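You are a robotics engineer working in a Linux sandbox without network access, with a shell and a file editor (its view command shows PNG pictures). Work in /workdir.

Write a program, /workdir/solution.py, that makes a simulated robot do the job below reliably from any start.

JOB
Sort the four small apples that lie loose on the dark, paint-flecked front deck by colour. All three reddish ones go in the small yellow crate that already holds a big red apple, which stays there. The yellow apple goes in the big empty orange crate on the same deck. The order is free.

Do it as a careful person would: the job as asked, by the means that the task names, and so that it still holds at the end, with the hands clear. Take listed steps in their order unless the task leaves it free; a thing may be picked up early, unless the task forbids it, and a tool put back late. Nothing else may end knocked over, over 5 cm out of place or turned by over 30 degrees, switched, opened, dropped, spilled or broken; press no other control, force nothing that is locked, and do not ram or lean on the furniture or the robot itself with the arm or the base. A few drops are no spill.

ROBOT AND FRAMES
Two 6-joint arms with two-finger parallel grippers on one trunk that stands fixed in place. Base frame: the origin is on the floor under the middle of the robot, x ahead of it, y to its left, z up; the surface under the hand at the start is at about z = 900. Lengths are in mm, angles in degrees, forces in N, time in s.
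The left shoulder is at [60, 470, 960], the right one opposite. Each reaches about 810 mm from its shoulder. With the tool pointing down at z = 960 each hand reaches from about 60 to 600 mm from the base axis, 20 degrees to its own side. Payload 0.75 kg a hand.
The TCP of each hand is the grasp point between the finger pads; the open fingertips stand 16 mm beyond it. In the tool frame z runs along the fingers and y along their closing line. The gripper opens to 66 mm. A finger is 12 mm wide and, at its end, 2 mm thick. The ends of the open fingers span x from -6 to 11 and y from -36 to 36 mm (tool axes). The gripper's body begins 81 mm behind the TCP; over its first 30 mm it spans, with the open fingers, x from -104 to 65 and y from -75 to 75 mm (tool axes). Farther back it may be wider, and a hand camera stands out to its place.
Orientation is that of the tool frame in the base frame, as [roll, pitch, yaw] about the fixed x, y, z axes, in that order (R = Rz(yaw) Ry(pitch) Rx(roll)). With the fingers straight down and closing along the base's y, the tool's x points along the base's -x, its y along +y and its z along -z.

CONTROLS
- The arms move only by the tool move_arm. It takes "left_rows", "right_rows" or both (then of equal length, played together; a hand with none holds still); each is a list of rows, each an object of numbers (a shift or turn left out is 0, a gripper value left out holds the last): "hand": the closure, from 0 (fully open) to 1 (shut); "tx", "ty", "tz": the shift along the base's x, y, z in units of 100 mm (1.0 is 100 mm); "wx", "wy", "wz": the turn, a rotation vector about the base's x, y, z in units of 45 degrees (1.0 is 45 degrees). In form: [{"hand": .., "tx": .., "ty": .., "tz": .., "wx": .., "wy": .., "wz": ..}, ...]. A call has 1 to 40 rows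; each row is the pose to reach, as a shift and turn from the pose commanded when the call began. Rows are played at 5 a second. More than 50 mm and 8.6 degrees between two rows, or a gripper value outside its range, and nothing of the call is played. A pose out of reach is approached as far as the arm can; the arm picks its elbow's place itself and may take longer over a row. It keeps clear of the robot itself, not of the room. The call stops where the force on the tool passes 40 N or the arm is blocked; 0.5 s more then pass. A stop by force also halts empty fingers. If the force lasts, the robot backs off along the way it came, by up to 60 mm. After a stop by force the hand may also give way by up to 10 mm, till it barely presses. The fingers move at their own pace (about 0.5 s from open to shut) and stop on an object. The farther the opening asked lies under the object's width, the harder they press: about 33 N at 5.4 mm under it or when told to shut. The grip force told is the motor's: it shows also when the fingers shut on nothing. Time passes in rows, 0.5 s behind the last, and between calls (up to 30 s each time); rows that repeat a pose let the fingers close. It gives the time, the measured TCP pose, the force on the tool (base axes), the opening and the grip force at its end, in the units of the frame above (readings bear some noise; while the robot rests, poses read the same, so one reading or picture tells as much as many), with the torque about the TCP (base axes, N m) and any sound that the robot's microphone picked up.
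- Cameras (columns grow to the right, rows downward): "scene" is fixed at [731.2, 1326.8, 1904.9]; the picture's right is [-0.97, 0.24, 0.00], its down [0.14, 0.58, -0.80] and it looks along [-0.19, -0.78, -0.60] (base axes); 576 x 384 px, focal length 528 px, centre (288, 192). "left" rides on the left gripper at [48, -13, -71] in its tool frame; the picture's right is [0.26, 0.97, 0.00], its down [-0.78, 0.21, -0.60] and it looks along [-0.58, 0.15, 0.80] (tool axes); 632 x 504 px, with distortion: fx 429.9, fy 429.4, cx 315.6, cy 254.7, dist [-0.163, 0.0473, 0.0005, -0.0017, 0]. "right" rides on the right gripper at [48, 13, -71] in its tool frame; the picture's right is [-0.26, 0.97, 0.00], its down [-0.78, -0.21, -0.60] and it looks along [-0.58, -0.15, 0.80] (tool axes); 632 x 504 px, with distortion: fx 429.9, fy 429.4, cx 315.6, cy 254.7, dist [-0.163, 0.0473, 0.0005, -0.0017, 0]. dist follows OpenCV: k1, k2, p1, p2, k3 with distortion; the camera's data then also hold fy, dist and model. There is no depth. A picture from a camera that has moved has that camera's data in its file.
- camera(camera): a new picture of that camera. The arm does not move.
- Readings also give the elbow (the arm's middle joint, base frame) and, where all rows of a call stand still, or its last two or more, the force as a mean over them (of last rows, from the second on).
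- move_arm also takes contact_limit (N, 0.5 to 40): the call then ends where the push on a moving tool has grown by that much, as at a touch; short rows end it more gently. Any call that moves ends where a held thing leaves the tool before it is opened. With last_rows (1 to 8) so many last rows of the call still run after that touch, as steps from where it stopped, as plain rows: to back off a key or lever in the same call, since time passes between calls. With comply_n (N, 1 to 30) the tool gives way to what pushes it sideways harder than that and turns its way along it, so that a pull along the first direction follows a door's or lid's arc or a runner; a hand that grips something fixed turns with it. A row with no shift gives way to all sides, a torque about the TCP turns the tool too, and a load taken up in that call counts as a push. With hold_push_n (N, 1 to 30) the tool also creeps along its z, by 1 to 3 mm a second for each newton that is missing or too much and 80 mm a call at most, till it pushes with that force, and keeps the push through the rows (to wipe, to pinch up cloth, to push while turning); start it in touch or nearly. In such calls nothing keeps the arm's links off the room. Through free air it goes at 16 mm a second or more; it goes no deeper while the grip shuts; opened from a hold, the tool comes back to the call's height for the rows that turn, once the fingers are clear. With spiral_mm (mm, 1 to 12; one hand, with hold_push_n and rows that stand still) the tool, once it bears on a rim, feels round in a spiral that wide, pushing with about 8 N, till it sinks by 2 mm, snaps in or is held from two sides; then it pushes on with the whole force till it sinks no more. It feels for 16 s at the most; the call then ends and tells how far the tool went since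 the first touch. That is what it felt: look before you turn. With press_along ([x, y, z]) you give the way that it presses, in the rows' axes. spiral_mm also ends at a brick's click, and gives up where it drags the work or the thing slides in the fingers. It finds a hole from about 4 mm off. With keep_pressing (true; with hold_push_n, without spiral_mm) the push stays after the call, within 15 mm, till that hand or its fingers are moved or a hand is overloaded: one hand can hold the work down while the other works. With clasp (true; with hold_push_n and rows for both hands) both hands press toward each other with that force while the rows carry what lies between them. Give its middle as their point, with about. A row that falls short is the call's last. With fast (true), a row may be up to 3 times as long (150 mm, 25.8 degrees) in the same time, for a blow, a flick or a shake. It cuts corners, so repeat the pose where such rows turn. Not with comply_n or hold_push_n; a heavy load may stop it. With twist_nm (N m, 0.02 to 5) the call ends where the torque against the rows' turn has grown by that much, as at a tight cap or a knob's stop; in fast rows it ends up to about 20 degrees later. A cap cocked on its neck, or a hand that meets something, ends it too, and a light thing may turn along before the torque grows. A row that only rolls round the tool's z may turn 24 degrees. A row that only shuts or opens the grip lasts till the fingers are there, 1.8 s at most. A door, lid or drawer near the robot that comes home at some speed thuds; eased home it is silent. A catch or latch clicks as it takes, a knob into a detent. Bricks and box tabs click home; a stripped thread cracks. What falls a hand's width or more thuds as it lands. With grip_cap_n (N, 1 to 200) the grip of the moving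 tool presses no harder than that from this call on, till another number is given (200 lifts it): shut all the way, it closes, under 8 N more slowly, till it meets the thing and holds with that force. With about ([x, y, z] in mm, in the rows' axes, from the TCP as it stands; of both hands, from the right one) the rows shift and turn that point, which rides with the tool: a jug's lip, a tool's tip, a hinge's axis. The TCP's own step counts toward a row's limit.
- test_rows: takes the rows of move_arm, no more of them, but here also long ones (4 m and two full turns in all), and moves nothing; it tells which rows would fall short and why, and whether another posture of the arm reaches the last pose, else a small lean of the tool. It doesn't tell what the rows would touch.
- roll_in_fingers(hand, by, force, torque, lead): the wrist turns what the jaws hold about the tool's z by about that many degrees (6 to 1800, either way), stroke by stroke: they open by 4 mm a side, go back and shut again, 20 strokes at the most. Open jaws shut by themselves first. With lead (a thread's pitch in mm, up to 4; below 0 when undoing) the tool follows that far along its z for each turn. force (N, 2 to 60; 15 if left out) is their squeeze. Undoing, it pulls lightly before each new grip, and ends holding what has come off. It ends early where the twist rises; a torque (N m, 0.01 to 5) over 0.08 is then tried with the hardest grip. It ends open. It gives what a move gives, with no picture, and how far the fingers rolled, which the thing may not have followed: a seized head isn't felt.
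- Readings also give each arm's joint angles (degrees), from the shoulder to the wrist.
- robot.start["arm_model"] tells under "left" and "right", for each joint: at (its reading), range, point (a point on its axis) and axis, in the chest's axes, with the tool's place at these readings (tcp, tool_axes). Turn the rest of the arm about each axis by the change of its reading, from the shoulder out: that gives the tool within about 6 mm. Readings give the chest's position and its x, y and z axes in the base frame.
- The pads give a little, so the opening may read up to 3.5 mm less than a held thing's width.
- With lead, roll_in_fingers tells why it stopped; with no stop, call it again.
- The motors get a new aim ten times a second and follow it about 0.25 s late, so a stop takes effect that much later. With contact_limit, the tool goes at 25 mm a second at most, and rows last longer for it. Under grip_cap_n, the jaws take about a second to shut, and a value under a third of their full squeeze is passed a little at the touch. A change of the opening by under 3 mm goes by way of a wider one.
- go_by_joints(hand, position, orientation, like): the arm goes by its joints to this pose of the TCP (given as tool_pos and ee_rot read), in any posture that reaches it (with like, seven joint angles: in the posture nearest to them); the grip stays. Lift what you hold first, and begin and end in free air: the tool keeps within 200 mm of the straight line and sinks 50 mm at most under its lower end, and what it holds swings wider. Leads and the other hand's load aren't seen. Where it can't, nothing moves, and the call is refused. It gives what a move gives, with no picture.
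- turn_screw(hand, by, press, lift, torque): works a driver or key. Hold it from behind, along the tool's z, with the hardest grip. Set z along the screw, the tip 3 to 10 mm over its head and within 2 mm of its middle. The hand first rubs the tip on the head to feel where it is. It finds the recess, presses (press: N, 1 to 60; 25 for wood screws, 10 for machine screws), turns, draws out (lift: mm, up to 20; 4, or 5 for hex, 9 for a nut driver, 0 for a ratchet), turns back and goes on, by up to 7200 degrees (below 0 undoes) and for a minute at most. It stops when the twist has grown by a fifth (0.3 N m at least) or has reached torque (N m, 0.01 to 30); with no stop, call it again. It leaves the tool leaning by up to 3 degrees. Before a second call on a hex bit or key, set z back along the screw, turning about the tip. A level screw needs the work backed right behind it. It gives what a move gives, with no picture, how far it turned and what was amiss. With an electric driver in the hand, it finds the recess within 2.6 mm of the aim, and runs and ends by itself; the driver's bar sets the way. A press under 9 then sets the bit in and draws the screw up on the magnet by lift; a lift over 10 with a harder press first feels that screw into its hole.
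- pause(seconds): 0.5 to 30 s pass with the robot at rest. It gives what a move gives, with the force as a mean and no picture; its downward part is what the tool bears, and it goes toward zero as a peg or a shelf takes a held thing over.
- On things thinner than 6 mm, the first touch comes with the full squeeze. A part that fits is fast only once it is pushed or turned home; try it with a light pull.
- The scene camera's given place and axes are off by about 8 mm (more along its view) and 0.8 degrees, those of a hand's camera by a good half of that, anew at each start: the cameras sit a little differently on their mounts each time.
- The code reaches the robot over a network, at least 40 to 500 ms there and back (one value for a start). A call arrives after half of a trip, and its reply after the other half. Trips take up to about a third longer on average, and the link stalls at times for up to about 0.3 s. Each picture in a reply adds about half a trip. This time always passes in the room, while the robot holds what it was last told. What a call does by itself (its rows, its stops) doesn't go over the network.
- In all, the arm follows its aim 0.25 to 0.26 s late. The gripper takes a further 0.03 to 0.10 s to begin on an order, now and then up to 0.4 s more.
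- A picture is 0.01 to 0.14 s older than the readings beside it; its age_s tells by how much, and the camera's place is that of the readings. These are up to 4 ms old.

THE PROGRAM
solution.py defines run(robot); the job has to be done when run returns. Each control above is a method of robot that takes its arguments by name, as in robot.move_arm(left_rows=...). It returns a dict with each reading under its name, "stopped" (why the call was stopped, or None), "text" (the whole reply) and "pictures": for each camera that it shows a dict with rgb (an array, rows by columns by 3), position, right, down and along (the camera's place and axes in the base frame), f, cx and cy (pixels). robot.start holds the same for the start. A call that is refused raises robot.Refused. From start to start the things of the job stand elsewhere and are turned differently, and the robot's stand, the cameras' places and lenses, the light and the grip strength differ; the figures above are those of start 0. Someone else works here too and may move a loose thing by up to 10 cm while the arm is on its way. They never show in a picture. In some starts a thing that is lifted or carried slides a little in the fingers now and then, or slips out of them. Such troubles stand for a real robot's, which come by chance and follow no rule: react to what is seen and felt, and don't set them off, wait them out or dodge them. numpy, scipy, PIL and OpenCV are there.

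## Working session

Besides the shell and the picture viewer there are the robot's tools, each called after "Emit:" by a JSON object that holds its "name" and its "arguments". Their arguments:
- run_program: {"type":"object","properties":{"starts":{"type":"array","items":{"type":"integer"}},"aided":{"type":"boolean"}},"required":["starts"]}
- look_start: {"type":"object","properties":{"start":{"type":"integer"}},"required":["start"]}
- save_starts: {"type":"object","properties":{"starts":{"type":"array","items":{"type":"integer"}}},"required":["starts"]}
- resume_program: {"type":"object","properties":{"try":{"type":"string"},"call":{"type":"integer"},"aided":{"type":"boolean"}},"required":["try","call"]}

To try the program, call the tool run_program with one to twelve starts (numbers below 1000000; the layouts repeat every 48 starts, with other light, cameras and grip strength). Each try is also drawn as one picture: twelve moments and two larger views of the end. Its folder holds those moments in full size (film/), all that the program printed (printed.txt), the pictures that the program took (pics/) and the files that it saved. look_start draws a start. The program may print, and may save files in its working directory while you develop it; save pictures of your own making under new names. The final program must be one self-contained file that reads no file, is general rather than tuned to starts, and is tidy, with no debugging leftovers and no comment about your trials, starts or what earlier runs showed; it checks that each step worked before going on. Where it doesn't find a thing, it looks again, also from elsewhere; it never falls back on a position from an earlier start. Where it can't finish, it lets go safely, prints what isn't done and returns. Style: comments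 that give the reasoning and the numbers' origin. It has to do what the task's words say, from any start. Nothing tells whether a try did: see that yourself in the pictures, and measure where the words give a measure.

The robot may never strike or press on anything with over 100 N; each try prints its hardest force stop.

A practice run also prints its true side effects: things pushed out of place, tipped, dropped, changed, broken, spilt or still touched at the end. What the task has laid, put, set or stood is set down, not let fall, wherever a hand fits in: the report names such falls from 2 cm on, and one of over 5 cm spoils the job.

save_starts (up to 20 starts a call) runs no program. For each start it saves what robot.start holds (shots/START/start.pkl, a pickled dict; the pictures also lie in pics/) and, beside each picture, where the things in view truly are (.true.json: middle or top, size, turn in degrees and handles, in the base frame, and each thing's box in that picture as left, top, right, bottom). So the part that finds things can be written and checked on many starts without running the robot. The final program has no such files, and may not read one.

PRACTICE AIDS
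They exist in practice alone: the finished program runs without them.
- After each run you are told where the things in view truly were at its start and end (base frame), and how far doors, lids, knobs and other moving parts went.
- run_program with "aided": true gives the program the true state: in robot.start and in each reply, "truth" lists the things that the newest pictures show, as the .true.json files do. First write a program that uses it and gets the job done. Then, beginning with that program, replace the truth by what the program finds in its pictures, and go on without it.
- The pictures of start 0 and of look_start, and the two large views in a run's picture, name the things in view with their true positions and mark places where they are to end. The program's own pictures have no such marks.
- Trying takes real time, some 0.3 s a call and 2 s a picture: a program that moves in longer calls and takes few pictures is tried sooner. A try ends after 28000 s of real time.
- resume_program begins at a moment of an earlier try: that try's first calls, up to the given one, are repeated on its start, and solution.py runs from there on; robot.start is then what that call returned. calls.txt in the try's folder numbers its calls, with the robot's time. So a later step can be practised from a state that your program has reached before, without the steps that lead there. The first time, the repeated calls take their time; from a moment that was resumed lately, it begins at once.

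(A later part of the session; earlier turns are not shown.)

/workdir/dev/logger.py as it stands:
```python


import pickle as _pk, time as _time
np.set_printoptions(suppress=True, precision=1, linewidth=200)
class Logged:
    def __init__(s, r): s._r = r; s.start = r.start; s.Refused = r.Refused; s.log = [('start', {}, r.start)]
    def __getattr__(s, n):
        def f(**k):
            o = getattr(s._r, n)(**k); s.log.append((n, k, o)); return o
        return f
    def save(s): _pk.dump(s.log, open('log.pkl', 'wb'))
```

```bash
cd /workdir && ls -la . parts dev runs && cat build.sh && wc -l parts/*.py && cat parts/10_arm.py
```

```text
.:
total 29336
drwxr-xr-x  9 agent agent    4096 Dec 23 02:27 .
drwxr-xr-x 22 root  root     4096 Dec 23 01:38 ..
drwxr-xr-x  2 agent agent    4096 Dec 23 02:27 __pycache__
-rwxr-xr-x  1 agent agent     201 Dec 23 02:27 build.sh
drwxr-xr-x  2 agent agent    4096 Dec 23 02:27 dev
-rw-r--r--  1 agent agent     551 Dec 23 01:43 dump.py
-rw-r--r--  1 agent agent 3477348 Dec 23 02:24 g.png
-rw-r--r--  1 agent agent 4360024 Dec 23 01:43 m_left0.png
-rw-r--r--  1 agent agent 4504906 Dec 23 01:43 m_left1.png
-rw-r--r--  1 agent agent 4501949 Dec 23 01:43 m_right0.png
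-rw-r--r--  1 agent agent 4942266 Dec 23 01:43 m_right1.png
-rw-r--r--  1 agent agent 4066380 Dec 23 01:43 m_scene0.png
-rw-r--r--  1 agent agent 4072818 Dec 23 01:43 m_scene1.png
drwxr-xr-x  2 agent agent    4096 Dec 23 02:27 parts
drwxr-xr-x  2 agent agent    4096 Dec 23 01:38 pics
drwxr-xr-x 15 agent agent    4096 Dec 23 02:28 runs
drwxr-xr-x 22 agent agent    4096 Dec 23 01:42 shots
-rw-r--r--  1 agent agent   55259 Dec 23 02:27 solution.py
drwxr-xr-x  3 agent agent    4096 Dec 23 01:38 start0

dev:
total 8800
drwxr-xr-x 2 agent agent    4096 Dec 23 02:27 .
drwxr-xr-x 9 agent agent    4096 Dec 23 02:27 ..
-rw-r--r-- 1 agent agent    1357 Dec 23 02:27 aligntest.py
-rw-r--r-- 1 agent agent    1666 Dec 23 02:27 base.py
-rw-r--r-- 1 agent agent    5096 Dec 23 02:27 bundle.py
-rw-r--r-- 1 agent agent    1913 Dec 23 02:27 colour.py
-rw-r--r-- 1 agent agent    1633 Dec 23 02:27 debug.py
-rw-r--r-- 1 agent agent    1284 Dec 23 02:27 e1.py
-rw-r--r-- 1 agent agent    1175 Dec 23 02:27 e2.py
-rw-r--r-- 1 agent agent    2563 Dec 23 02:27 e3.py
-rw-r--r-- 1 agent agent    1529 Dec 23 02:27 e4.py
-rw-r--r-- 1 agent agent    1150 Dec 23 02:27 e5.py
-rw-r--r-- 1 agent agent     405 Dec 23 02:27 e6.py
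-rw-r--r-- 1 agent agent    3563 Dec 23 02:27 fingerfit.py
-rw-r--r-- 1 agent agent    1699 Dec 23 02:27 gripfit.py
-rw-r--r-- 1 agent agent 8897072 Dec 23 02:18 hull.npy
-rw-r--r-- 1 agent agent    1505 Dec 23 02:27 hull.py
-rw-r--r-- 1 agent agent    1596 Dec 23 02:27 kin.py
-rw-r--r-- 1 agent agent    1572 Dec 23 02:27 lag.py
-rw-r--r-- 1 agent agent    1401 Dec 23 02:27 load.py
-rw-r--r-- 1 agent agent     417 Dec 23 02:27 logger.py
-rw-r--r-- 1 agent agent    3493 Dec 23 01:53 mount.pkl
-rw-r--r-- 1 agent agent    1457 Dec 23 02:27 plantest.py
-rw-r--r-- 1 agent agent    3797 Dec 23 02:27 posefit.py
-rw-r--r-- 1 agent agent     809 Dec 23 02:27 scenetest.py
-rw-r--r-- 1 agent agent    1725 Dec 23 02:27 shape.py
-rw-r--r-- 1 agent agent    2087 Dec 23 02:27 util.py

parts:
total 72
drwxr-xr-x 2 agent agent  4096 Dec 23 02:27 .
drwxr-xr-x 9 agent agent  4096 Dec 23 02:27 ..
-rw-r--r-- 1 agent agent 13647 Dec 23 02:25 10_arm.py
-rw-r--r-- 1 agent agent  4794 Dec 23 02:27 20_things.py
-rw-r--r-- 1 agent agent 11344 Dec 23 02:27 30_see.py
-rw-r--r-- 1 agent agent  5289 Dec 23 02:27 35_calibrate.py
-rw-r--r-- 1 agent agent  7906 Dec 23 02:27 40_plan.py
-rw-r--r-- 1 agent agent 10229 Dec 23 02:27 50_job.py

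runs:
total 60
drwxr-xr-x 15 agent agent 4096 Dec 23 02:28 .
drwxr-xr-x  9 agent agent 4096 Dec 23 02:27 ..
drwxr-xr-x  4 agent agent 4096 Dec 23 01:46 002_start0
drwxr-xr-x  4 agent agent 4096 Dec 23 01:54 003_start0
drwxr-xr-x  4 agent agent 4096 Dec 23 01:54 003_start1
drwxr-xr-x  4 agent agent 4096 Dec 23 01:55 003_start5
drwxr-xr-x  4 agent agent 4096 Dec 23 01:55 003_start6
drwxr-xr-x  4 agent agent 4096 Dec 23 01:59 004_start0
drwxr-xr-x  4 agent agent 4096 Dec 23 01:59 004_start2
drwxr-xr-x  4 agent agent 4096 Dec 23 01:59 004_start5
drwxr-xr-x  4 agent agent 4096 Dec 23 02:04 005_start2
drwxr-xr-x  4 agent agent 4096 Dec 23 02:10 006_start2
drwxr-xr-x  4 agent agent 4096 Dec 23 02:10 006_start5
drwxr-xr-x  4 agent agent 4096 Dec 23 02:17 007_start2
drwxr-xr-x  4 agent agent 4096 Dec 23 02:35 008_start2
#!/bin/bash
cd /workdir
if [ "$1" = final ]; then cat parts/*.py | grep -v '^ *DBG(' > solution.py; else cat parts/*.py dev/logger.py dev/debug.py $1 > solution.py; fi
python -m py_compile solution.py
  268 parts/10_arm.py
  102 parts/20_things.py
  202 parts/30_see.py
   94 parts/35_calibrate.py
  160 parts/40_plan.py
  218 parts/50_job.py
 1044 total
import copy
import itertools

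import cv2
import numpy as np
from scipy.ndimage import gaussian_filter1d, map_coordinates, maximum_filter
from scipy.optimize import least_squares
from scipy.spatial.transform import Rotation

X, Y, Z = np.eye(3)
norm = np.linalg.norm


class Setback(Exception):
    """A step did not work out; the job looks again and goes on from what it sees."""


def turn(vector):
    """Rotation matrices for rotation vectors given in degrees."""
    vector = np.asarray(vector, float)
    return Rotation.from_rotvec(vector.reshape(-1, 3), degrees=True).as_matrix().reshape(vector.shape + (3,))


def about(axis, angle):
    return turn(np.multiply.outer(angle, axis))


def turn_between(old, new):
    return Rotation.from_matrix(new @ old.T).as_rotvec(degrees=True)


def unit(vector):
    return vector / np.maximum(norm(vector, axis=-1, keepdims=True), 1e-9)


def angle(a, b):
    return np.degrees(np.arccos(np.clip((unit(a) * unit(b)).sum(-1), -1, 1)))


def evolve(cost, bounds, niches, keep=220):
    """Sample within the bounds, then vary the best of each niche; gives these, cheapest first."""
    random = np.random.default_rng(0)
    low, high = np.array(bounds, float).T
    samples = random.uniform(low, high, (3000 * len(low), len(low)))
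    for spread in (0.1, 0.07, 0.05, 0.03, 0.02, 0.01, None):
        costs = cost(samples)
        order = np.argsort(costs)
        firsts = np.unique((samples[order] - low) // niches, axis=0, return_index=True)[1]
        best = order[np.sort(firsts)[:keep]]
        if spread is None:
            return samples[best], costs[best]
        changes = random.normal(size=(25, len(best), len(low))) * spread * (high - low)
        changes[0] = 0
        changes *= random.random(changes.shape) < 0.6
        samples = np.clip(samples[best] + changes, low, high).reshape(-1, len(low))


# ---------------------------------------------------------------------------------------------
# Arms
# ---------------------------------------------------------------------------------------------

# Distances between the joint points of robot.start["arm_model"]. The upper arm is cranked, so
# that the arm is straight when the elbow reads CRANK.
UPPER_ARM, FOREARM, WRIST_TO_TCP, CRANK = 305.9, 300.0, 199.7, 11.3
OPEN = 66.0
FINGERS_DOWN = np.diag([-1.0, 1.0, -1.0])
# The joints' ranges less a few degrees. The elbow is kept well bent: as the arm straightens,
# joint friction alone reads as nearly the 40 N that stop a move.
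JOINT_MIN = np.array([-120, -95, 33, -90, 15, -171])
JOINT_MAX = np.array([120, 66, 150, 90, 122, 171])
# The open gripper as rows of balls (first, last, count; a ball is x, y, z and radius in the tool
# frame), from the given spans and from pictures of it. One half is listed, the other mirrors it.
FINGER = np.vstack([np.linspace(*row) for row in [
    ((7, 34, 15, 2), (27, 59, -45, 2), 7), ((-1, 34, 15, 2), (-24, 59, -50, 2), 7),  # its outer edges
    ((17, 38, -15, 2), (27, 42, -45, 2), 4), ((-14, 38, -18, 2), (-24, 42, -50, 2), 4)]])  # its inner edges
HALF_GRIPPER = np.vstack([FINGER] + [np.linspace(*row) for row in [
    ((-14, 54, -62, 8), (14, 54, -62, 8), 3),  # the finger's carriage
    ((-16, 73, -77, 3), (16, 73, -77, 3), 3), ((-24, 71, -95, 6), (14, 71, -95, 6), 3),  # the rail's end
    ((-103, 21, -104, 5), (-58, 21, -121, 5), 4), ((-32, 8, -90, 9), (-32, 8, -110, 9), 2),  # the bracket
    ((25, 6, -86, 7), (38, 6, -86, 7), 2), ((-8, 2, -128, 34), (0, 2, -170, 40), 2)]])  # camera stalk, motors


class Arm:
    """Kinematics of one arm, and moves that make up for the friction in its joints."""

    def __init__(self, robot, side):
        self.robot, self.side = robot, side
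        self.sign = 1 if side == "left" else -1
        self.shoulder = np.array([60.0, 470.0 * self.sign, 960.0])
        self.command = None  # the pose that rows count from; None while it isn't known
        self.loaded = False
        self.skew = np.zeros(3)  # how the hand is truly turned from its reading, in wrist axes
        self.offset = np.zeros(3)  # how far the TCP truly lies from its reading
        self.read(robot.start)
        picture = robot.start["pictures"][side]
        self.given_lens = (picture["position"] - self.p) @ self.R
        self.given_axes = np.array([picture["right"], picture["down"], picture["along"]]) @ self.R
        self.mount(self.given_lens, self.given_axes)

    def mount(self, lens, axes):
        """Set the camera's place and axes in the tool frame. Its housing lies behind the lens."""
        self.lens, self.lens_axes = lens, axes
        self.gripper = np.vstack([HALF_GRIPPER, HALF_GRIPPER * [1, -1, 1, 1], np.r_[lens - 12.5 * axes[2], 13]])

    def correct(self, shift, skew):
        """Take in a calibration. From here on, positions are true ones; attitudes stay as read."""
        self.offset, self.shoulder, self.p = self.offset + shift, self.shoulder + shift, self.p + shift
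        self.skew = self.skew + skew
        if self.command is not None:
            self.command = self.command[0] + shift, self.command[1]

    def read(self, reply):
        self.p = np.array(reply[self.side + "_tool_pos"], float) + self.offset
        self.R = Rotation.from_euler("xyz", reply[self.side + "_ee_rot"], degrees=True).as_matrix()
        self.opening = reply[self.side + "_opening"]
        self.squeeze = reply[self.side + "_finger_force"]
        self.force = np.array(reply[self.side + "_ft_force"], float)

    def photograph(self):
        """A picture from the hand. Its camera's place is a fresher reading of the pose, too."""
        picture = self.robot.camera(camera=self.side)["pictures"][self.side]
        axes = np.array([picture["right"], picture["down"], picture["along"]])
        self.R = Rotation.from_matrix(axes.T @ self.given_axes).as_matrix()
        self.p = picture["position"] - self.R @ self.given_lens + self.offset
        return picture

    def joints(self, p, R):
        """Joint angles (elbow up) for poses; a pose out of reach gives a straight elbow."""
        wrist = p - WRIST_TO_TCP * R[..., 2] - self.shoulder
        cos_bend = ((wrist ** 2).sum(-1) - UPPER_ARM ** 2 - FOREARM ** 2) / (2 * UPPER_ARM * FOREARM)
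        bend = np.arccos(np.clip(cos_bend, -1, 1))
        waist = np.arctan2(wrist[..., 1], wrist[..., 0])
        upper = (np.arctan2(norm(wrist[..., :2], axis=-1), wrist[..., 2])
                 - np.arctan2(FOREARM * np.sin(bend), UPPER_ARM + FOREARM * np.cos(bend)))
        waist, upper, bend = np.degrees([waist, upper, bend])
        m = about(Y, -upper - bend) @ about(Z, -waist) @ R
        roll, pitch, spin = np.degrees([np.arctan2(m[..., 1, 2], m[..., 0, 2]),
                                        np.arccos(np.clip(m[..., 2, 2], -1, 1)),
                                        np.arctan2(m[..., 2, 1], -m[..., 2, 0])])
        return np.stack([waist, upper - CRANK, bend + CRANK, roll, pitch, spin], -1)

    def pose(self, q):
        upper = about(Z, q[0]) @ about(Y, q[1] + CRANK)
        fore = about(Z, q[0]) @ about(Y, q[1] + q[2])
        R = fore @ about(Z, q[3]) @ about(Y, q[4]) @ about(Z, q[5])
        return self.shoulder + UPPER_ARM * upper[:, 2] + FOREARM * fore[:, 2] + WRIST_TO_TCP * R[:, 2], R

    def attitude(self, p, lean, side_lean, spin):
        """Fingers down, then leaning away from the shoulder and sideways, spun about their length.

        With no spin they close across the arm's plane and the camera is on the shoulder's side.
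        """
        out = p - self.shoulder
        bearing = np.degrees(np.arctan2(out[..., 1], out[..., 0]))
        return about(Z, bearing) @ about(Y, -lean) @ about(X, side_lean) @ about(Z, spin) @ FINGERS_DOWN

    def least_lean(self, p, span=585.0):
        """The outward lean at which the wrist is no farther than span from the shoulder."""
        out = p - self.shoulder
        far = norm(out, axis=-1)
        at_tcp = np.arccos(np.clip((far ** 2 + WRIST_TO_TCP ** 2 - span ** 2) / (2 * far * WRIST_TO_TCP), -1, 1))
        return np.maximum(0, np.degrees(np.arccos(-out[..., 2] / far) - at_tcp))

    def wrist_axes(self, p, R):
        """The tool's axes with the last joint's turn taken out: the skew is steady in them."""
        return R @ about(Z, -self.joints(p, R)[..., 5])

    def true_axes(self, p, R):
        return turn(self.wrist_axes(p, R) @ self.skew) @ R

    def gripper_points(self, p, R):
        return p[..., None, :] + self.gripper[:, :3] @ np.swapaxes(self.true_axes(p, R), -1, -2)

    def fingers(self):
        """Points along each finger's edges, in the tool frame and at the present opening."""
        return [(FINGER[:, :3] - (OPEN - self.opening) / 2 * Y) * [1, side, 1] for side in (-1, 1)]

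    def limbs(self):
        """The arm as a few convex parts, each given by points and a thickness round them."""
        q = self.joints(self.p, self.R)
        elbow = self.shoulder + UPPER_ARM * (about(Z, q[0]) @ about(Y, q[1] + CRANK))[:, 2]
        wrist = self.p - WRIST_TO_TCP * self.R[:, 2]
        axes = self.true_axes(self.p, self.R)
        body = self.gripper_points(self.p, self.R)[self.gripper[:, 2] < -55]
        return ([(self.p + finger @ axes.T, 8) for finger in self.fingers()] + [(body, 16)]
                + [(np.array(ends), 42) for ends in itertools.pairwise([self.shoulder, elbow, wrist, body.mean(0)])])

    def lowest(self, p, R):
        """The height of the hand's lowest point, with what it holds."""
        return min((self.gripper_points(p, R)[:, 2] - self.gripper[:, 3]).min(), p[2] - 40 * self.loaded)

    def lifted(self, p, R, height):
        """The pose lifted by the shoulder alone: near the deck that is straight up, and it is always in reach."""
        out = p - self.shoulder
        lift = about(unit(np.cross(out, Z)), np.degrees(height / norm(out[:2])))
        return self.shoulder + lift @ out, lift @ R

    def above(self, p, R, level):
        for _ in range(2):
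            p, R = self.lifted(p, R, max(level - self.lowest(p, R), 0))
        return p, R

    def travel(self, p, R, level):
        """Go up to the level, and over to the pose or, if that is lower, to straight above it."""
        start = self.above(self.p, self.R, level)
        self.move(start, *[self.above(*pose, level) for pose in self.swing(start, self.above(p, R, level), 30)])

    def swing(self, start, end, step=35.0):
        """Poses between two others, evenly spaced in the joints and so all within reach."""
        q0, q1 = self.joints(*start), self.joints(*end)
        count = int(max(norm(end[0] - start[0]) / step, np.abs(q1 - q0).max() / 7)) + 1
        return [self.pose(q) for q in np.linspace(q0, q1, count + 1)[1:]]

    def anchor(self):
        """Make the commanded pose known: only go_by_joints takes an absolute one."""
        p, R = self.p, self.R
        like = self.joints(p, R) * [-self.sign, 1, 1, -self.sign, 1, -self.sign]
        reply = self.robot.go_by_joints(
            hand=self.side, position=(p - self.offset).tolist(), like=np.insert(like, 2, 0).tolist(),
            orientation=Rotation.from_matrix(R).as_euler("xyz", degrees=True).tolist())
        self.read(reply)
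        self.command = p, R

    def move(self, *poses, step=35.0):
        """Pass through the poses, by about step mm a row.

        Shoulder and elbow follow their command when they sink, but trail it when they lift: the
        shoulder by 0.49 degrees per 100 mm of reach, the elbow by 0.8 (readings against commands).
        Uncorrected, that leaves the hand up to 35 mm low, so a lifting joint is led by as much.
        """
        if self.command is None:
            self.anchor()
        q, aim = self.joints(self.p, self.R), self.joints(*self.command)
        commands = []
        for start, end in itertools.pairwise([(self.p, self.R), *poses]):
            for p, R in self.swing(start, end, step):
                wanted = self.joints(p, R)
                trail = np.array([0, 0.0049 * norm((p - self.shoulder)[:2]), 0.8, 0, 0, 0])
                moving = np.abs(wanted - q) > 0.1
                aim = np.where(moving, wanted - trail * (wanted < q), np.clip(aim, wanted - trail, wanted))
                q = np.where(moving, wanted, q)
                commands.append(self.pose(aim))
        self.play(commands)

    def play(self, commands, **extra):
        """Send commanded poses as rows, split to fit 50 mm and 8.6 degrees a row, 40 rows a call."""
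        steps = []
        for (p0, R0), (p1, R1) in itertools.pairwise([self.command, *commands]):
            spin = turn_between(R0, R1)
            count = int(max(norm(p1 - p0) / 49, norm(spin) / 7.5)) + 1
            steps += [(p0 + f * (p1 - p0), turn(f * spin) @ R0) for f in np.arange(1, count + 1) / count]
        # 16 rows turn by 120 degrees at most, where rotation vectors still add up nearly straight.
        for first in range(0, len(steps), 16):
            p0, R0 = self.command
            part = steps[first:first + 16]
            rows = [dict(zip(("tx", "ty", "tz", "wx", "wy", "wz"),
                             np.r_[(p - p0) / 100, turn_between(R0, R) / 45].tolist()), **extra) for p, R in part]
            reply = self.robot.move_arm(**{self.side + "_rows": rows})
            self.read(reply)
            if reply["stopped"] or "out of reach" in reply["text"]:
                self.command = None
                raise Setback(f"the {self.side} arm stopped: {reply['stopped'] or 'out of reach'}")
            self.command = part[-1]

    def grip(self, closure):
        if self.command is None:
            self.anchor()
        self.play([self.command], hand=closure)
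```

```bash
cd /workdir && cat parts/20_things.py parts/30_see.py
```

```text
# ---------------------------------------------------------------------------------------------
# Things
#
# Each thing has three numbers, its fit, that pictures must tell. outline() gives points of its
# outline as a camera sees it, with the directions out of it there, in the thing's own axes;
# place() takes such points to the base frame. Both also work on many fits at once.
# ---------------------------------------------------------------------------------------------

DECK = 900.0
# Measured on the crates: both have upright walls and floors this thick and corners this round,
# and the foot is this much narrower than the rim on each side.
WALL, FLOOR, CORNER, FOOT_INSET = 17.0, 7.0, 22.0, 3.3
FLAT = 0.9  # the height of an apple's middle over the radius of its outline
LEEWAY = 4.0  # how much nearer than to other things the hand may come to a small apple in a crate


def corner_distance(x, y):
    """Signed distance from the quarter plane where both x and y are negative."""
    return np.hypot(np.maximum(x, 0), np.maximum(y, 0)) + np.minimum(np.maximum(x, y), 0)


class Crate:
    """An open crate standing on the deck. Its fit is x, y and the bearing of its long side."""

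    def __init__(self, colour, tint, length, width, height):
        self.colour, self.tint = colour, tint
        self.half, self.rim = np.array([length, width]) / 2, DECK + height
        self.fit = None

    def place(self, fit, local):
        return local @ about(Z, -fit[..., 2]) + fit[..., None, :] * [1, 1, 0]

    def outline(self, fit, eye, count=48):
        """A side that faces the camera shows its foot against the background, any other its rim."""
        out = np.repeat([X, Y, -X, -Y], count // 4, axis=0)
        along = np.cross(Z, out) * np.tile(np.linspace(-1, 1, count // 4), 4)[:, None]
        local = out * np.r_[self.half, 0] + along * np.r_[self.half - CORNER, 0]
        facing = ((eye - self.place(fit, local)) * (out @ about(Z, -fit[..., 2]))).sum(-1, keepdims=True) > 0
        return local + np.where(facing, (DECK + 3.5) * Z - FOOT_INSET * out, self.rim * Z), out

    def likeness(self, view):
        return view.tinted(self.tint)

    def outside(self, points):
        """How far points lie outside the outer wall, seen from above; below zero within it."""
        local = (points[..., :2] - self.fit[:2]) @ about(Z, self.fit[2])[:2, :2]
        return corner_distance(*np.moveaxis(np.abs(local) - self.half + CORNER, -1, 0)) - CORNER

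    def distance(self, points):
        return corner_distance(np.abs(self.outside(points) + WALL / 2) - WALL / 2, points[..., 2] - self.rim)

    def hides(self, points, eye):
        """Whether a wall stands between the points and the eye."""
        to_rim = (eye - points) * (self.rim - points[..., 2:]) / (eye[2] - points[..., 2:])
        way = [self.outside(points + share * to_rim) for share in (0, 0.5, 1)]
        return (np.min(way, axis=0) < 3) & (np.max(way, axis=0) > -WALL - 3)

    def floor(self):
        """Where an apple's middle may go: bounds in the crate's axes, and the points that they mean."""
        x, y = self.half - WALL - 30
        return [(-x, x), (-y, y)], lambda v: self.place(self.fit, np.c_[v, np.full(len(v), DECK + FLOOR)])


class Apple:
    """A ball lying on the deck or in a crate. Its fit is x, y and the radius."""

    def __init__(self, fit, crate, colour=None):
        self.fit, self.crate, self.colour = np.array(fit, float), crate, colour
        self.ground = DECK + FLOOR if crate else DECK

    @property
    def centre(self):
        return self.place(self.fit, np.zeros((1, 3)))[0]

    @property
    def radius(self):
        return self.fit[2]

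    def place(self, fit, local):
        """Its own axes are scaled to the radius."""
        fit = fit[..., None, :]
        return local * fit[..., 2:] + fit * [1, 1, FLAT] + self.ground * Z

    def outline(self, fit, eye, count=48):
        centre = self.place(fit, np.zeros((1, 3)))
        radius = norm(self.place(fit, X[None]) - centre, axis=-1, keepdims=True)
        toward, sine = unit(eye - centre), radius / norm(eye - centre, axis=-1, keepdims=True)
        first = unit(np.cross(toward, X))
        round_it = np.linspace(0, 2 * np.pi, count, endpoint=False)[:, None]
        local = (sine * toward + np.sqrt(np.abs(1 - sine ** 2))
                 * (first * np.cos(round_it) + np.cross(toward, first) * np.sin(round_it)))
        return local, local / radius

    def likeness(self, view):
        return view.fruit

    def distance(self, points):
        """The big apple gets a wider berth; a touch does no harm to a small one that is in its crate."""
        berth = 2 if self.colour == "big" else -LEEWAY if self.crate else 0
        return norm(points - self.centre, axis=-1) - self.radius - berth


# ---------------------------------------------------------------------------------------------
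# Seeing
# ---------------------------------------------------------------------------------------------

# The part of the deck that is searched, in x and in y: all that the hands reach, with a margin.
FIELD = [(230, 900), (-620, 760)]


class View:
    """A picture with the place (eye) and axes of its camera."""

    def __init__(self, picture, eye=None, axes=None):
        self.eye = np.array(picture["position"], float) if eye is None else eye
        self.axes = np.array([picture["right"], picture["down"], picture["along"]]) if axes is None else axes
        self.focal = np.array([picture["f"], picture.get("fy", picture["f"])])
        self.middle = np.array([picture["cx"], picture["cy"]])
        self.distortion = picture.get("dist", np.zeros(5))[:4]
        self.rgb = cv2.GaussianBlur(picture["rgb"].astype(np.float32), (0, 0), 0.8)
        red, green, blue = np.moveaxis(self.rgb, -1, 0)
        # Apples and crates are warm; the deck with its rust, the grass and the machines are not.
        self.warm = (red - blue > 42) & (blue < 0.66 * red) & (green < 1.03 * red)
        # Glare adds green and blue to a crate's colour at about 0.7 to 1, so this stays the same
        # from its shady side to its sunny one.
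        self.tint = (green - 0.7 * blue) / (red + 1)
        self.deck = blue > green + 2  # the deck's paint is purple, grass and leaves are not
        self.fruit = self.warm
        self.free = np.zeros_like(self.warm)  # where the robot isn't in the way
        self.free[2:-2, 2:-2] = True

    def tinted(self, tint):
        return self.warm & (np.abs(self.tint - tint) < 0.04 + 0.1 * tint)

    def shifted(self, shift, spin, pivot):
        """The same picture with its camera turned about the pivot, then shifted."""
        other, R = copy.copy(self), turn(spin)
        other.eye, other.axes = pivot + R @ (self.eye - pivot) + shift, self.axes @ R.T
        return other

    def project(self, points):
        x, y, ahead = np.moveaxis((points - self.eye) @ self.axes.T, -1, 0)
        # What lies beside or behind the camera is put far outside the picture.
        ahead = np.maximum(ahead, 0.4 * np.hypot(x, y) + 1e-6)
        x, y = x / ahead, y / ahead
        k1, k2, p1, p2 = self.distortion
        r2 = x * x + y * y
        gain = 1 + k1 * r2 + k2 * r2 * r2 + 2 * (p1 * y + p2 * x)
        return np.stack([x * gain + p2 * r2, y * gain + p1 * r2], -1) * self.focal + self.middle

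    def pixels(self, points):
        """Row and column of points; those out of sight land on the border, which isn't free."""
        column, row = np.moveaxis(np.rint(self.project(points)).astype(int), -1, 0)
        return np.clip(row, 0, self.free.shape[0] - 1), np.clip(column, 0, self.free.shape[1] - 1)

    def cover(self, points, thickness):
        """The pixels of the convex body that the points span."""
        body = points[:, None] + thickness * unit(np.array(list(itertools.product((-1.0, 0, 1), repeat=3))))
        hull = cv2.convexHull(np.rint(self.project(body.reshape(-1, 3))).astype(np.int32))
        return cv2.fillConvexPoly(np.zeros(self.free.shape, np.uint8), hull, 1) > 0

    def hide(self, parts):
        for points, thickness in parts:
            self.free &= ~self.cover(points, thickness)

    def mark_fruit(self, crates):
        """Fruit is what is warm and isn't the tint of a crate that is in that part of the picture."""
        self.fruit = self.warm.copy()
        for crate in crates:
            ring = crate.place(crate.fit, crate.outline(crate.fit, self.eye)[0]) * [1, 1, 0]
            self.fruit &= ~(self.tinted(crate.tint) & self.cover(np.vstack([ring + DECK * Z, ring + crate.rim * Z]), 4))

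    def sees(self, points, crates=()):
        seen = self.free[self.pixels(points)]
        for crate in crates:
            seen &= ~crate.hides(points, self.eye)
        return seen


def outline_score(view, thing, fits, warp=lambda points: points):
    """For each fit, the share of the outline with the thing's colour within and none without."""
    vote = (2.0 * thing.likeness(view) - 1) * view.free
    local, out = thing.outline(fits, view.eye, 32 if isinstance(thing, Crate) else 8)
    # Wide margins draw a search toward the thing, narrow ones settle it.
    return np.mean([(vote[view.pixels(warp(thing.place(fits, local - margin * out)))]
                     - np.maximum(vote[view.pixels(warp(thing.place(fits, local + margin * out)))], 0)).mean(-1)
                    for margin in (6, 16, 36)], axis=0)


def edges(view, thing, reach, crates=()):
    """Follow the picture across the thing's outline, reach mm to either side, to its true edge.

    Gives the outline's points that have an edge, the edges' pixels, the normals there, and how
    many mm outside the outline the edges lie.
    """
    local, out = thing.outline(thing.fit, view.eye)
    scale = view.focal[0] / norm(thing.place(thing.fit, local) - view.eye, axis=-1).mean()
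    # Steps of half a pixel, and 3 pixels more at each end to see what lies on either side of an edge.
    half = int(2 * max(reach * scale, 2)) + 6
    across = thing.place(thing.fit, local + out * np.arange(-half, half + 1)[:, None, None] / (2 * scale))
    uv = view.project(across).astype(np.float32)
    colours = cv2.remap(view.rgb, uv[..., 0], uv[..., 1], cv2.INTER_LINEAR)
    red, green, blue = np.moveaxis(gaussian_filter1d(colours, 1.5, axis=0, order=1), -1, 0)
    like, warm, seen = thing.likeness(view)[view.pixels(across)], view.warm[view.pixels(across)], view.sees(across, crates)
    # Against the deck the warmth falls, whatever its white flecks do; against warm things any colour may change.
    strength = np.where(warm[12:], norm([red, green, blue], axis=0)[6:-6], (blue - red)[6:-6])
    # An apple tinges the floor beside it, so its own colour beyond an edge only makes that count less.
    beyond = np.where(like[12:], 0.0 if isinstance(thing, Crate) else 0.6, 1)
    strength = strength * beyond * (like[:-12] & seen[:-12] & seen[12:])
    found, step = strength.max(0) > 1.5, strength.argmax(0) + 6
    edge = uv[step, np.arange(len(local))]
    sight = thing.place(thing.fit, local) - view.eye
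    outward = thing.place(thing.fit, local + out) - thing.place(thing.fit, local)
    tangent = np.cross(outward, Z if isinstance(thing, Crate) else unit(sight))
    normal = unit(view.project(view.eye + sight + tangent) - view.project(view.eye + sight))[:, ::-1] * [1, -1]
    # An edge is good to 0.6 pixels, and the things' shapes to 0.8 mm.
    return local[found], edge[found], normal[found] / np.hypot(0.6, 0.8 * scale), (step[found] - half) / (2 * scale)


def misfit(view, thing, fit, found, usual):
    """How far the edges lie off the outline; far beyond the usual, they count less and less."""
    local, edge, normal, _ = found
    off = ((view.project(thing.place(fit, local)) - edge) * normal).sum(-1)
    return np.sign(off) * usual * np.sqrt(np.log1p((off / usual) ** 2))


def settle(views, thing, reaches, doubt, crates=()):
    """Fit a thing to its edges in the views. Gives the share of its outline that the best view confirms."""
    prior = thing.fit
    for reach in reaches:
        found = [edges(view, thing, reach, crates) for view in views]
        thing.fit = least_squares(
            lambda fit: np.concatenate([(fit - prior) / doubt]
                                       + [misfit(v, thing, fit, f, reach / 3) for v, f in zip(views, found)]),
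            thing.fit, ftol=1e-4).x
    return max((np.abs(misfit(v, thing, thing.fit, f, 10)) < 2).sum() for v, f in zip(views, found)) / 48


def find_crate(views, crate, bounds):
    """Search the views for a crate. Gives the best fit and the share of the outline that it has edges for."""
    fits, _ = evolve(lambda fits: -sum(outline_score(view, crate, fits) for view in views),
                     bounds, [60, 60, 30], keep=25)
    trial = copy.copy(crate)
    trial.fit = fits[0]
    share = settle(views, trial, (15, 8, 4), [30, 30, 15])
    return trial.fit, share


def apple_evidence(view, apple, fits, crates):
    """For each fit: how much of that disc is in sight, how much of this is fruit, how much is
    not even warm, and how much fruit lies round it."""
    local, _ = apple.outline(fits, view.eye, 16)
    disc = apple.place(fits, np.concatenate([local * 0.85, local * 0.6, local[:, ::2] * 0.3], 1))
    halo = apple.place(fits, local * 1.25)
    seen, pixels = view.sees(disc, crates), view.pixels(disc)
    count = np.maximum(seen.sum(-1), 1)
    return (seen.mean(-1), (view.fruit[pixels] & seen).sum(-1) / count, (~view.warm[pixels] & seen).sum(-1) / count,
            (view.fruit & view.free)[view.pixels(halo)].mean(-1))


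def find_apples(view, crates):
    """The apples that a view shows on the deck and in the crates."""
    view.mark_fruit(crates)
    fits = np.stack(np.meshgrid(*[np.arange(*ends, 5.0) for ends in FIELD], [29.0, 33, 39]), -1).reshape(-1, 3)
    probe = Apple(fits[0], None)
    nearly_fruit = cv2.dilate((view.fruit & view.free).astype(np.uint8), np.ones((15, 15))) > 0
    fits = fits[nearly_fruit[view.pixels(probe.place(fits, np.zeros((1, 3)))[:, 0])]]
    for crate in crates:
        fits = fits[np.abs(crate.outside(fits) + WALL / 2) > fits[:, 2] - 8]
    in_sight, fruit, cold, halo = apple_evidence(view, probe, fits, crates)
    scores = np.sqrt(in_sight) * (fruit - 2 * cold) - halo
    apples = []
    while len(scores) and scores.max() > 0.25:
        fit = fits[scores.argmax()]
        scores[norm(fits[:, :2] - fit[:2], axis=1) < 18] = 0
        apple = Apple(fit, next((crate for crate in crates if crate.outside(fit) < 0), None))
        share = settle([view], apple, (8, 5, 3), [10, 10, 3], crates)
        in_sight, fruit, cold, halo = np.ravel(apple_evidence(view, apple, apple.fit[None], crates))
        skin = view.cover(apple.centre[None], 0.85 * apple.radius) & view.fruit & view.free
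        around = view.cover(apple.centre[None], 1.6 * apple.radius) & ~view.warm & view.free
        on_deck = view.deck[around].sum() > 0.3 * around.sum()
        if (share < 0.33 or cold > 0.12 or not 26 < apple.radius < 45 or not skin.any() or not (apple.crate or on_deck)
                or any(other.distance(apple.centre) < 0.6 * apple.radius for other in apples)):
            continue
        apple.ev = np.array([share, in_sight, fruit, cold, halo])
        apple.sureness = share
        apple.tint = np.percentile(view.tint[skin], 15)
        apple.colour = "yellow" if apple.tint > 0.45 else "big" if apple.radius > 36.5 else "red"
        apples.append(apple)
        scores[norm(fits[:, :2] - apple.fit[:2], axis=1) < 50] = 0
    return apples


def narrowest(view, apple):
    """The level direction in which an apple, seen from above, is narrowest."""
    local, _, _, bulge = edges(view, apple, 5)
    bearing = np.arctan2(local[:, 1], local[:, 0])[:, None] * [1, 2, 3]
    # Of the outline's waves, only the second changes the width.
    waves = np.c_[np.cos(bearing), np.sin(bearing), np.ones(len(local))]
    sizes = least_squares(lambda k: np.r_[waves @ k - bulge, k / 3], np.zeros(7), loss="cauchy", f_scale=0.7).x
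    middle = np.arctan2(-sizes[4], -sizes[1]) / 2
    return np.array([np.cos(middle), np.sin(middle), 0])
```

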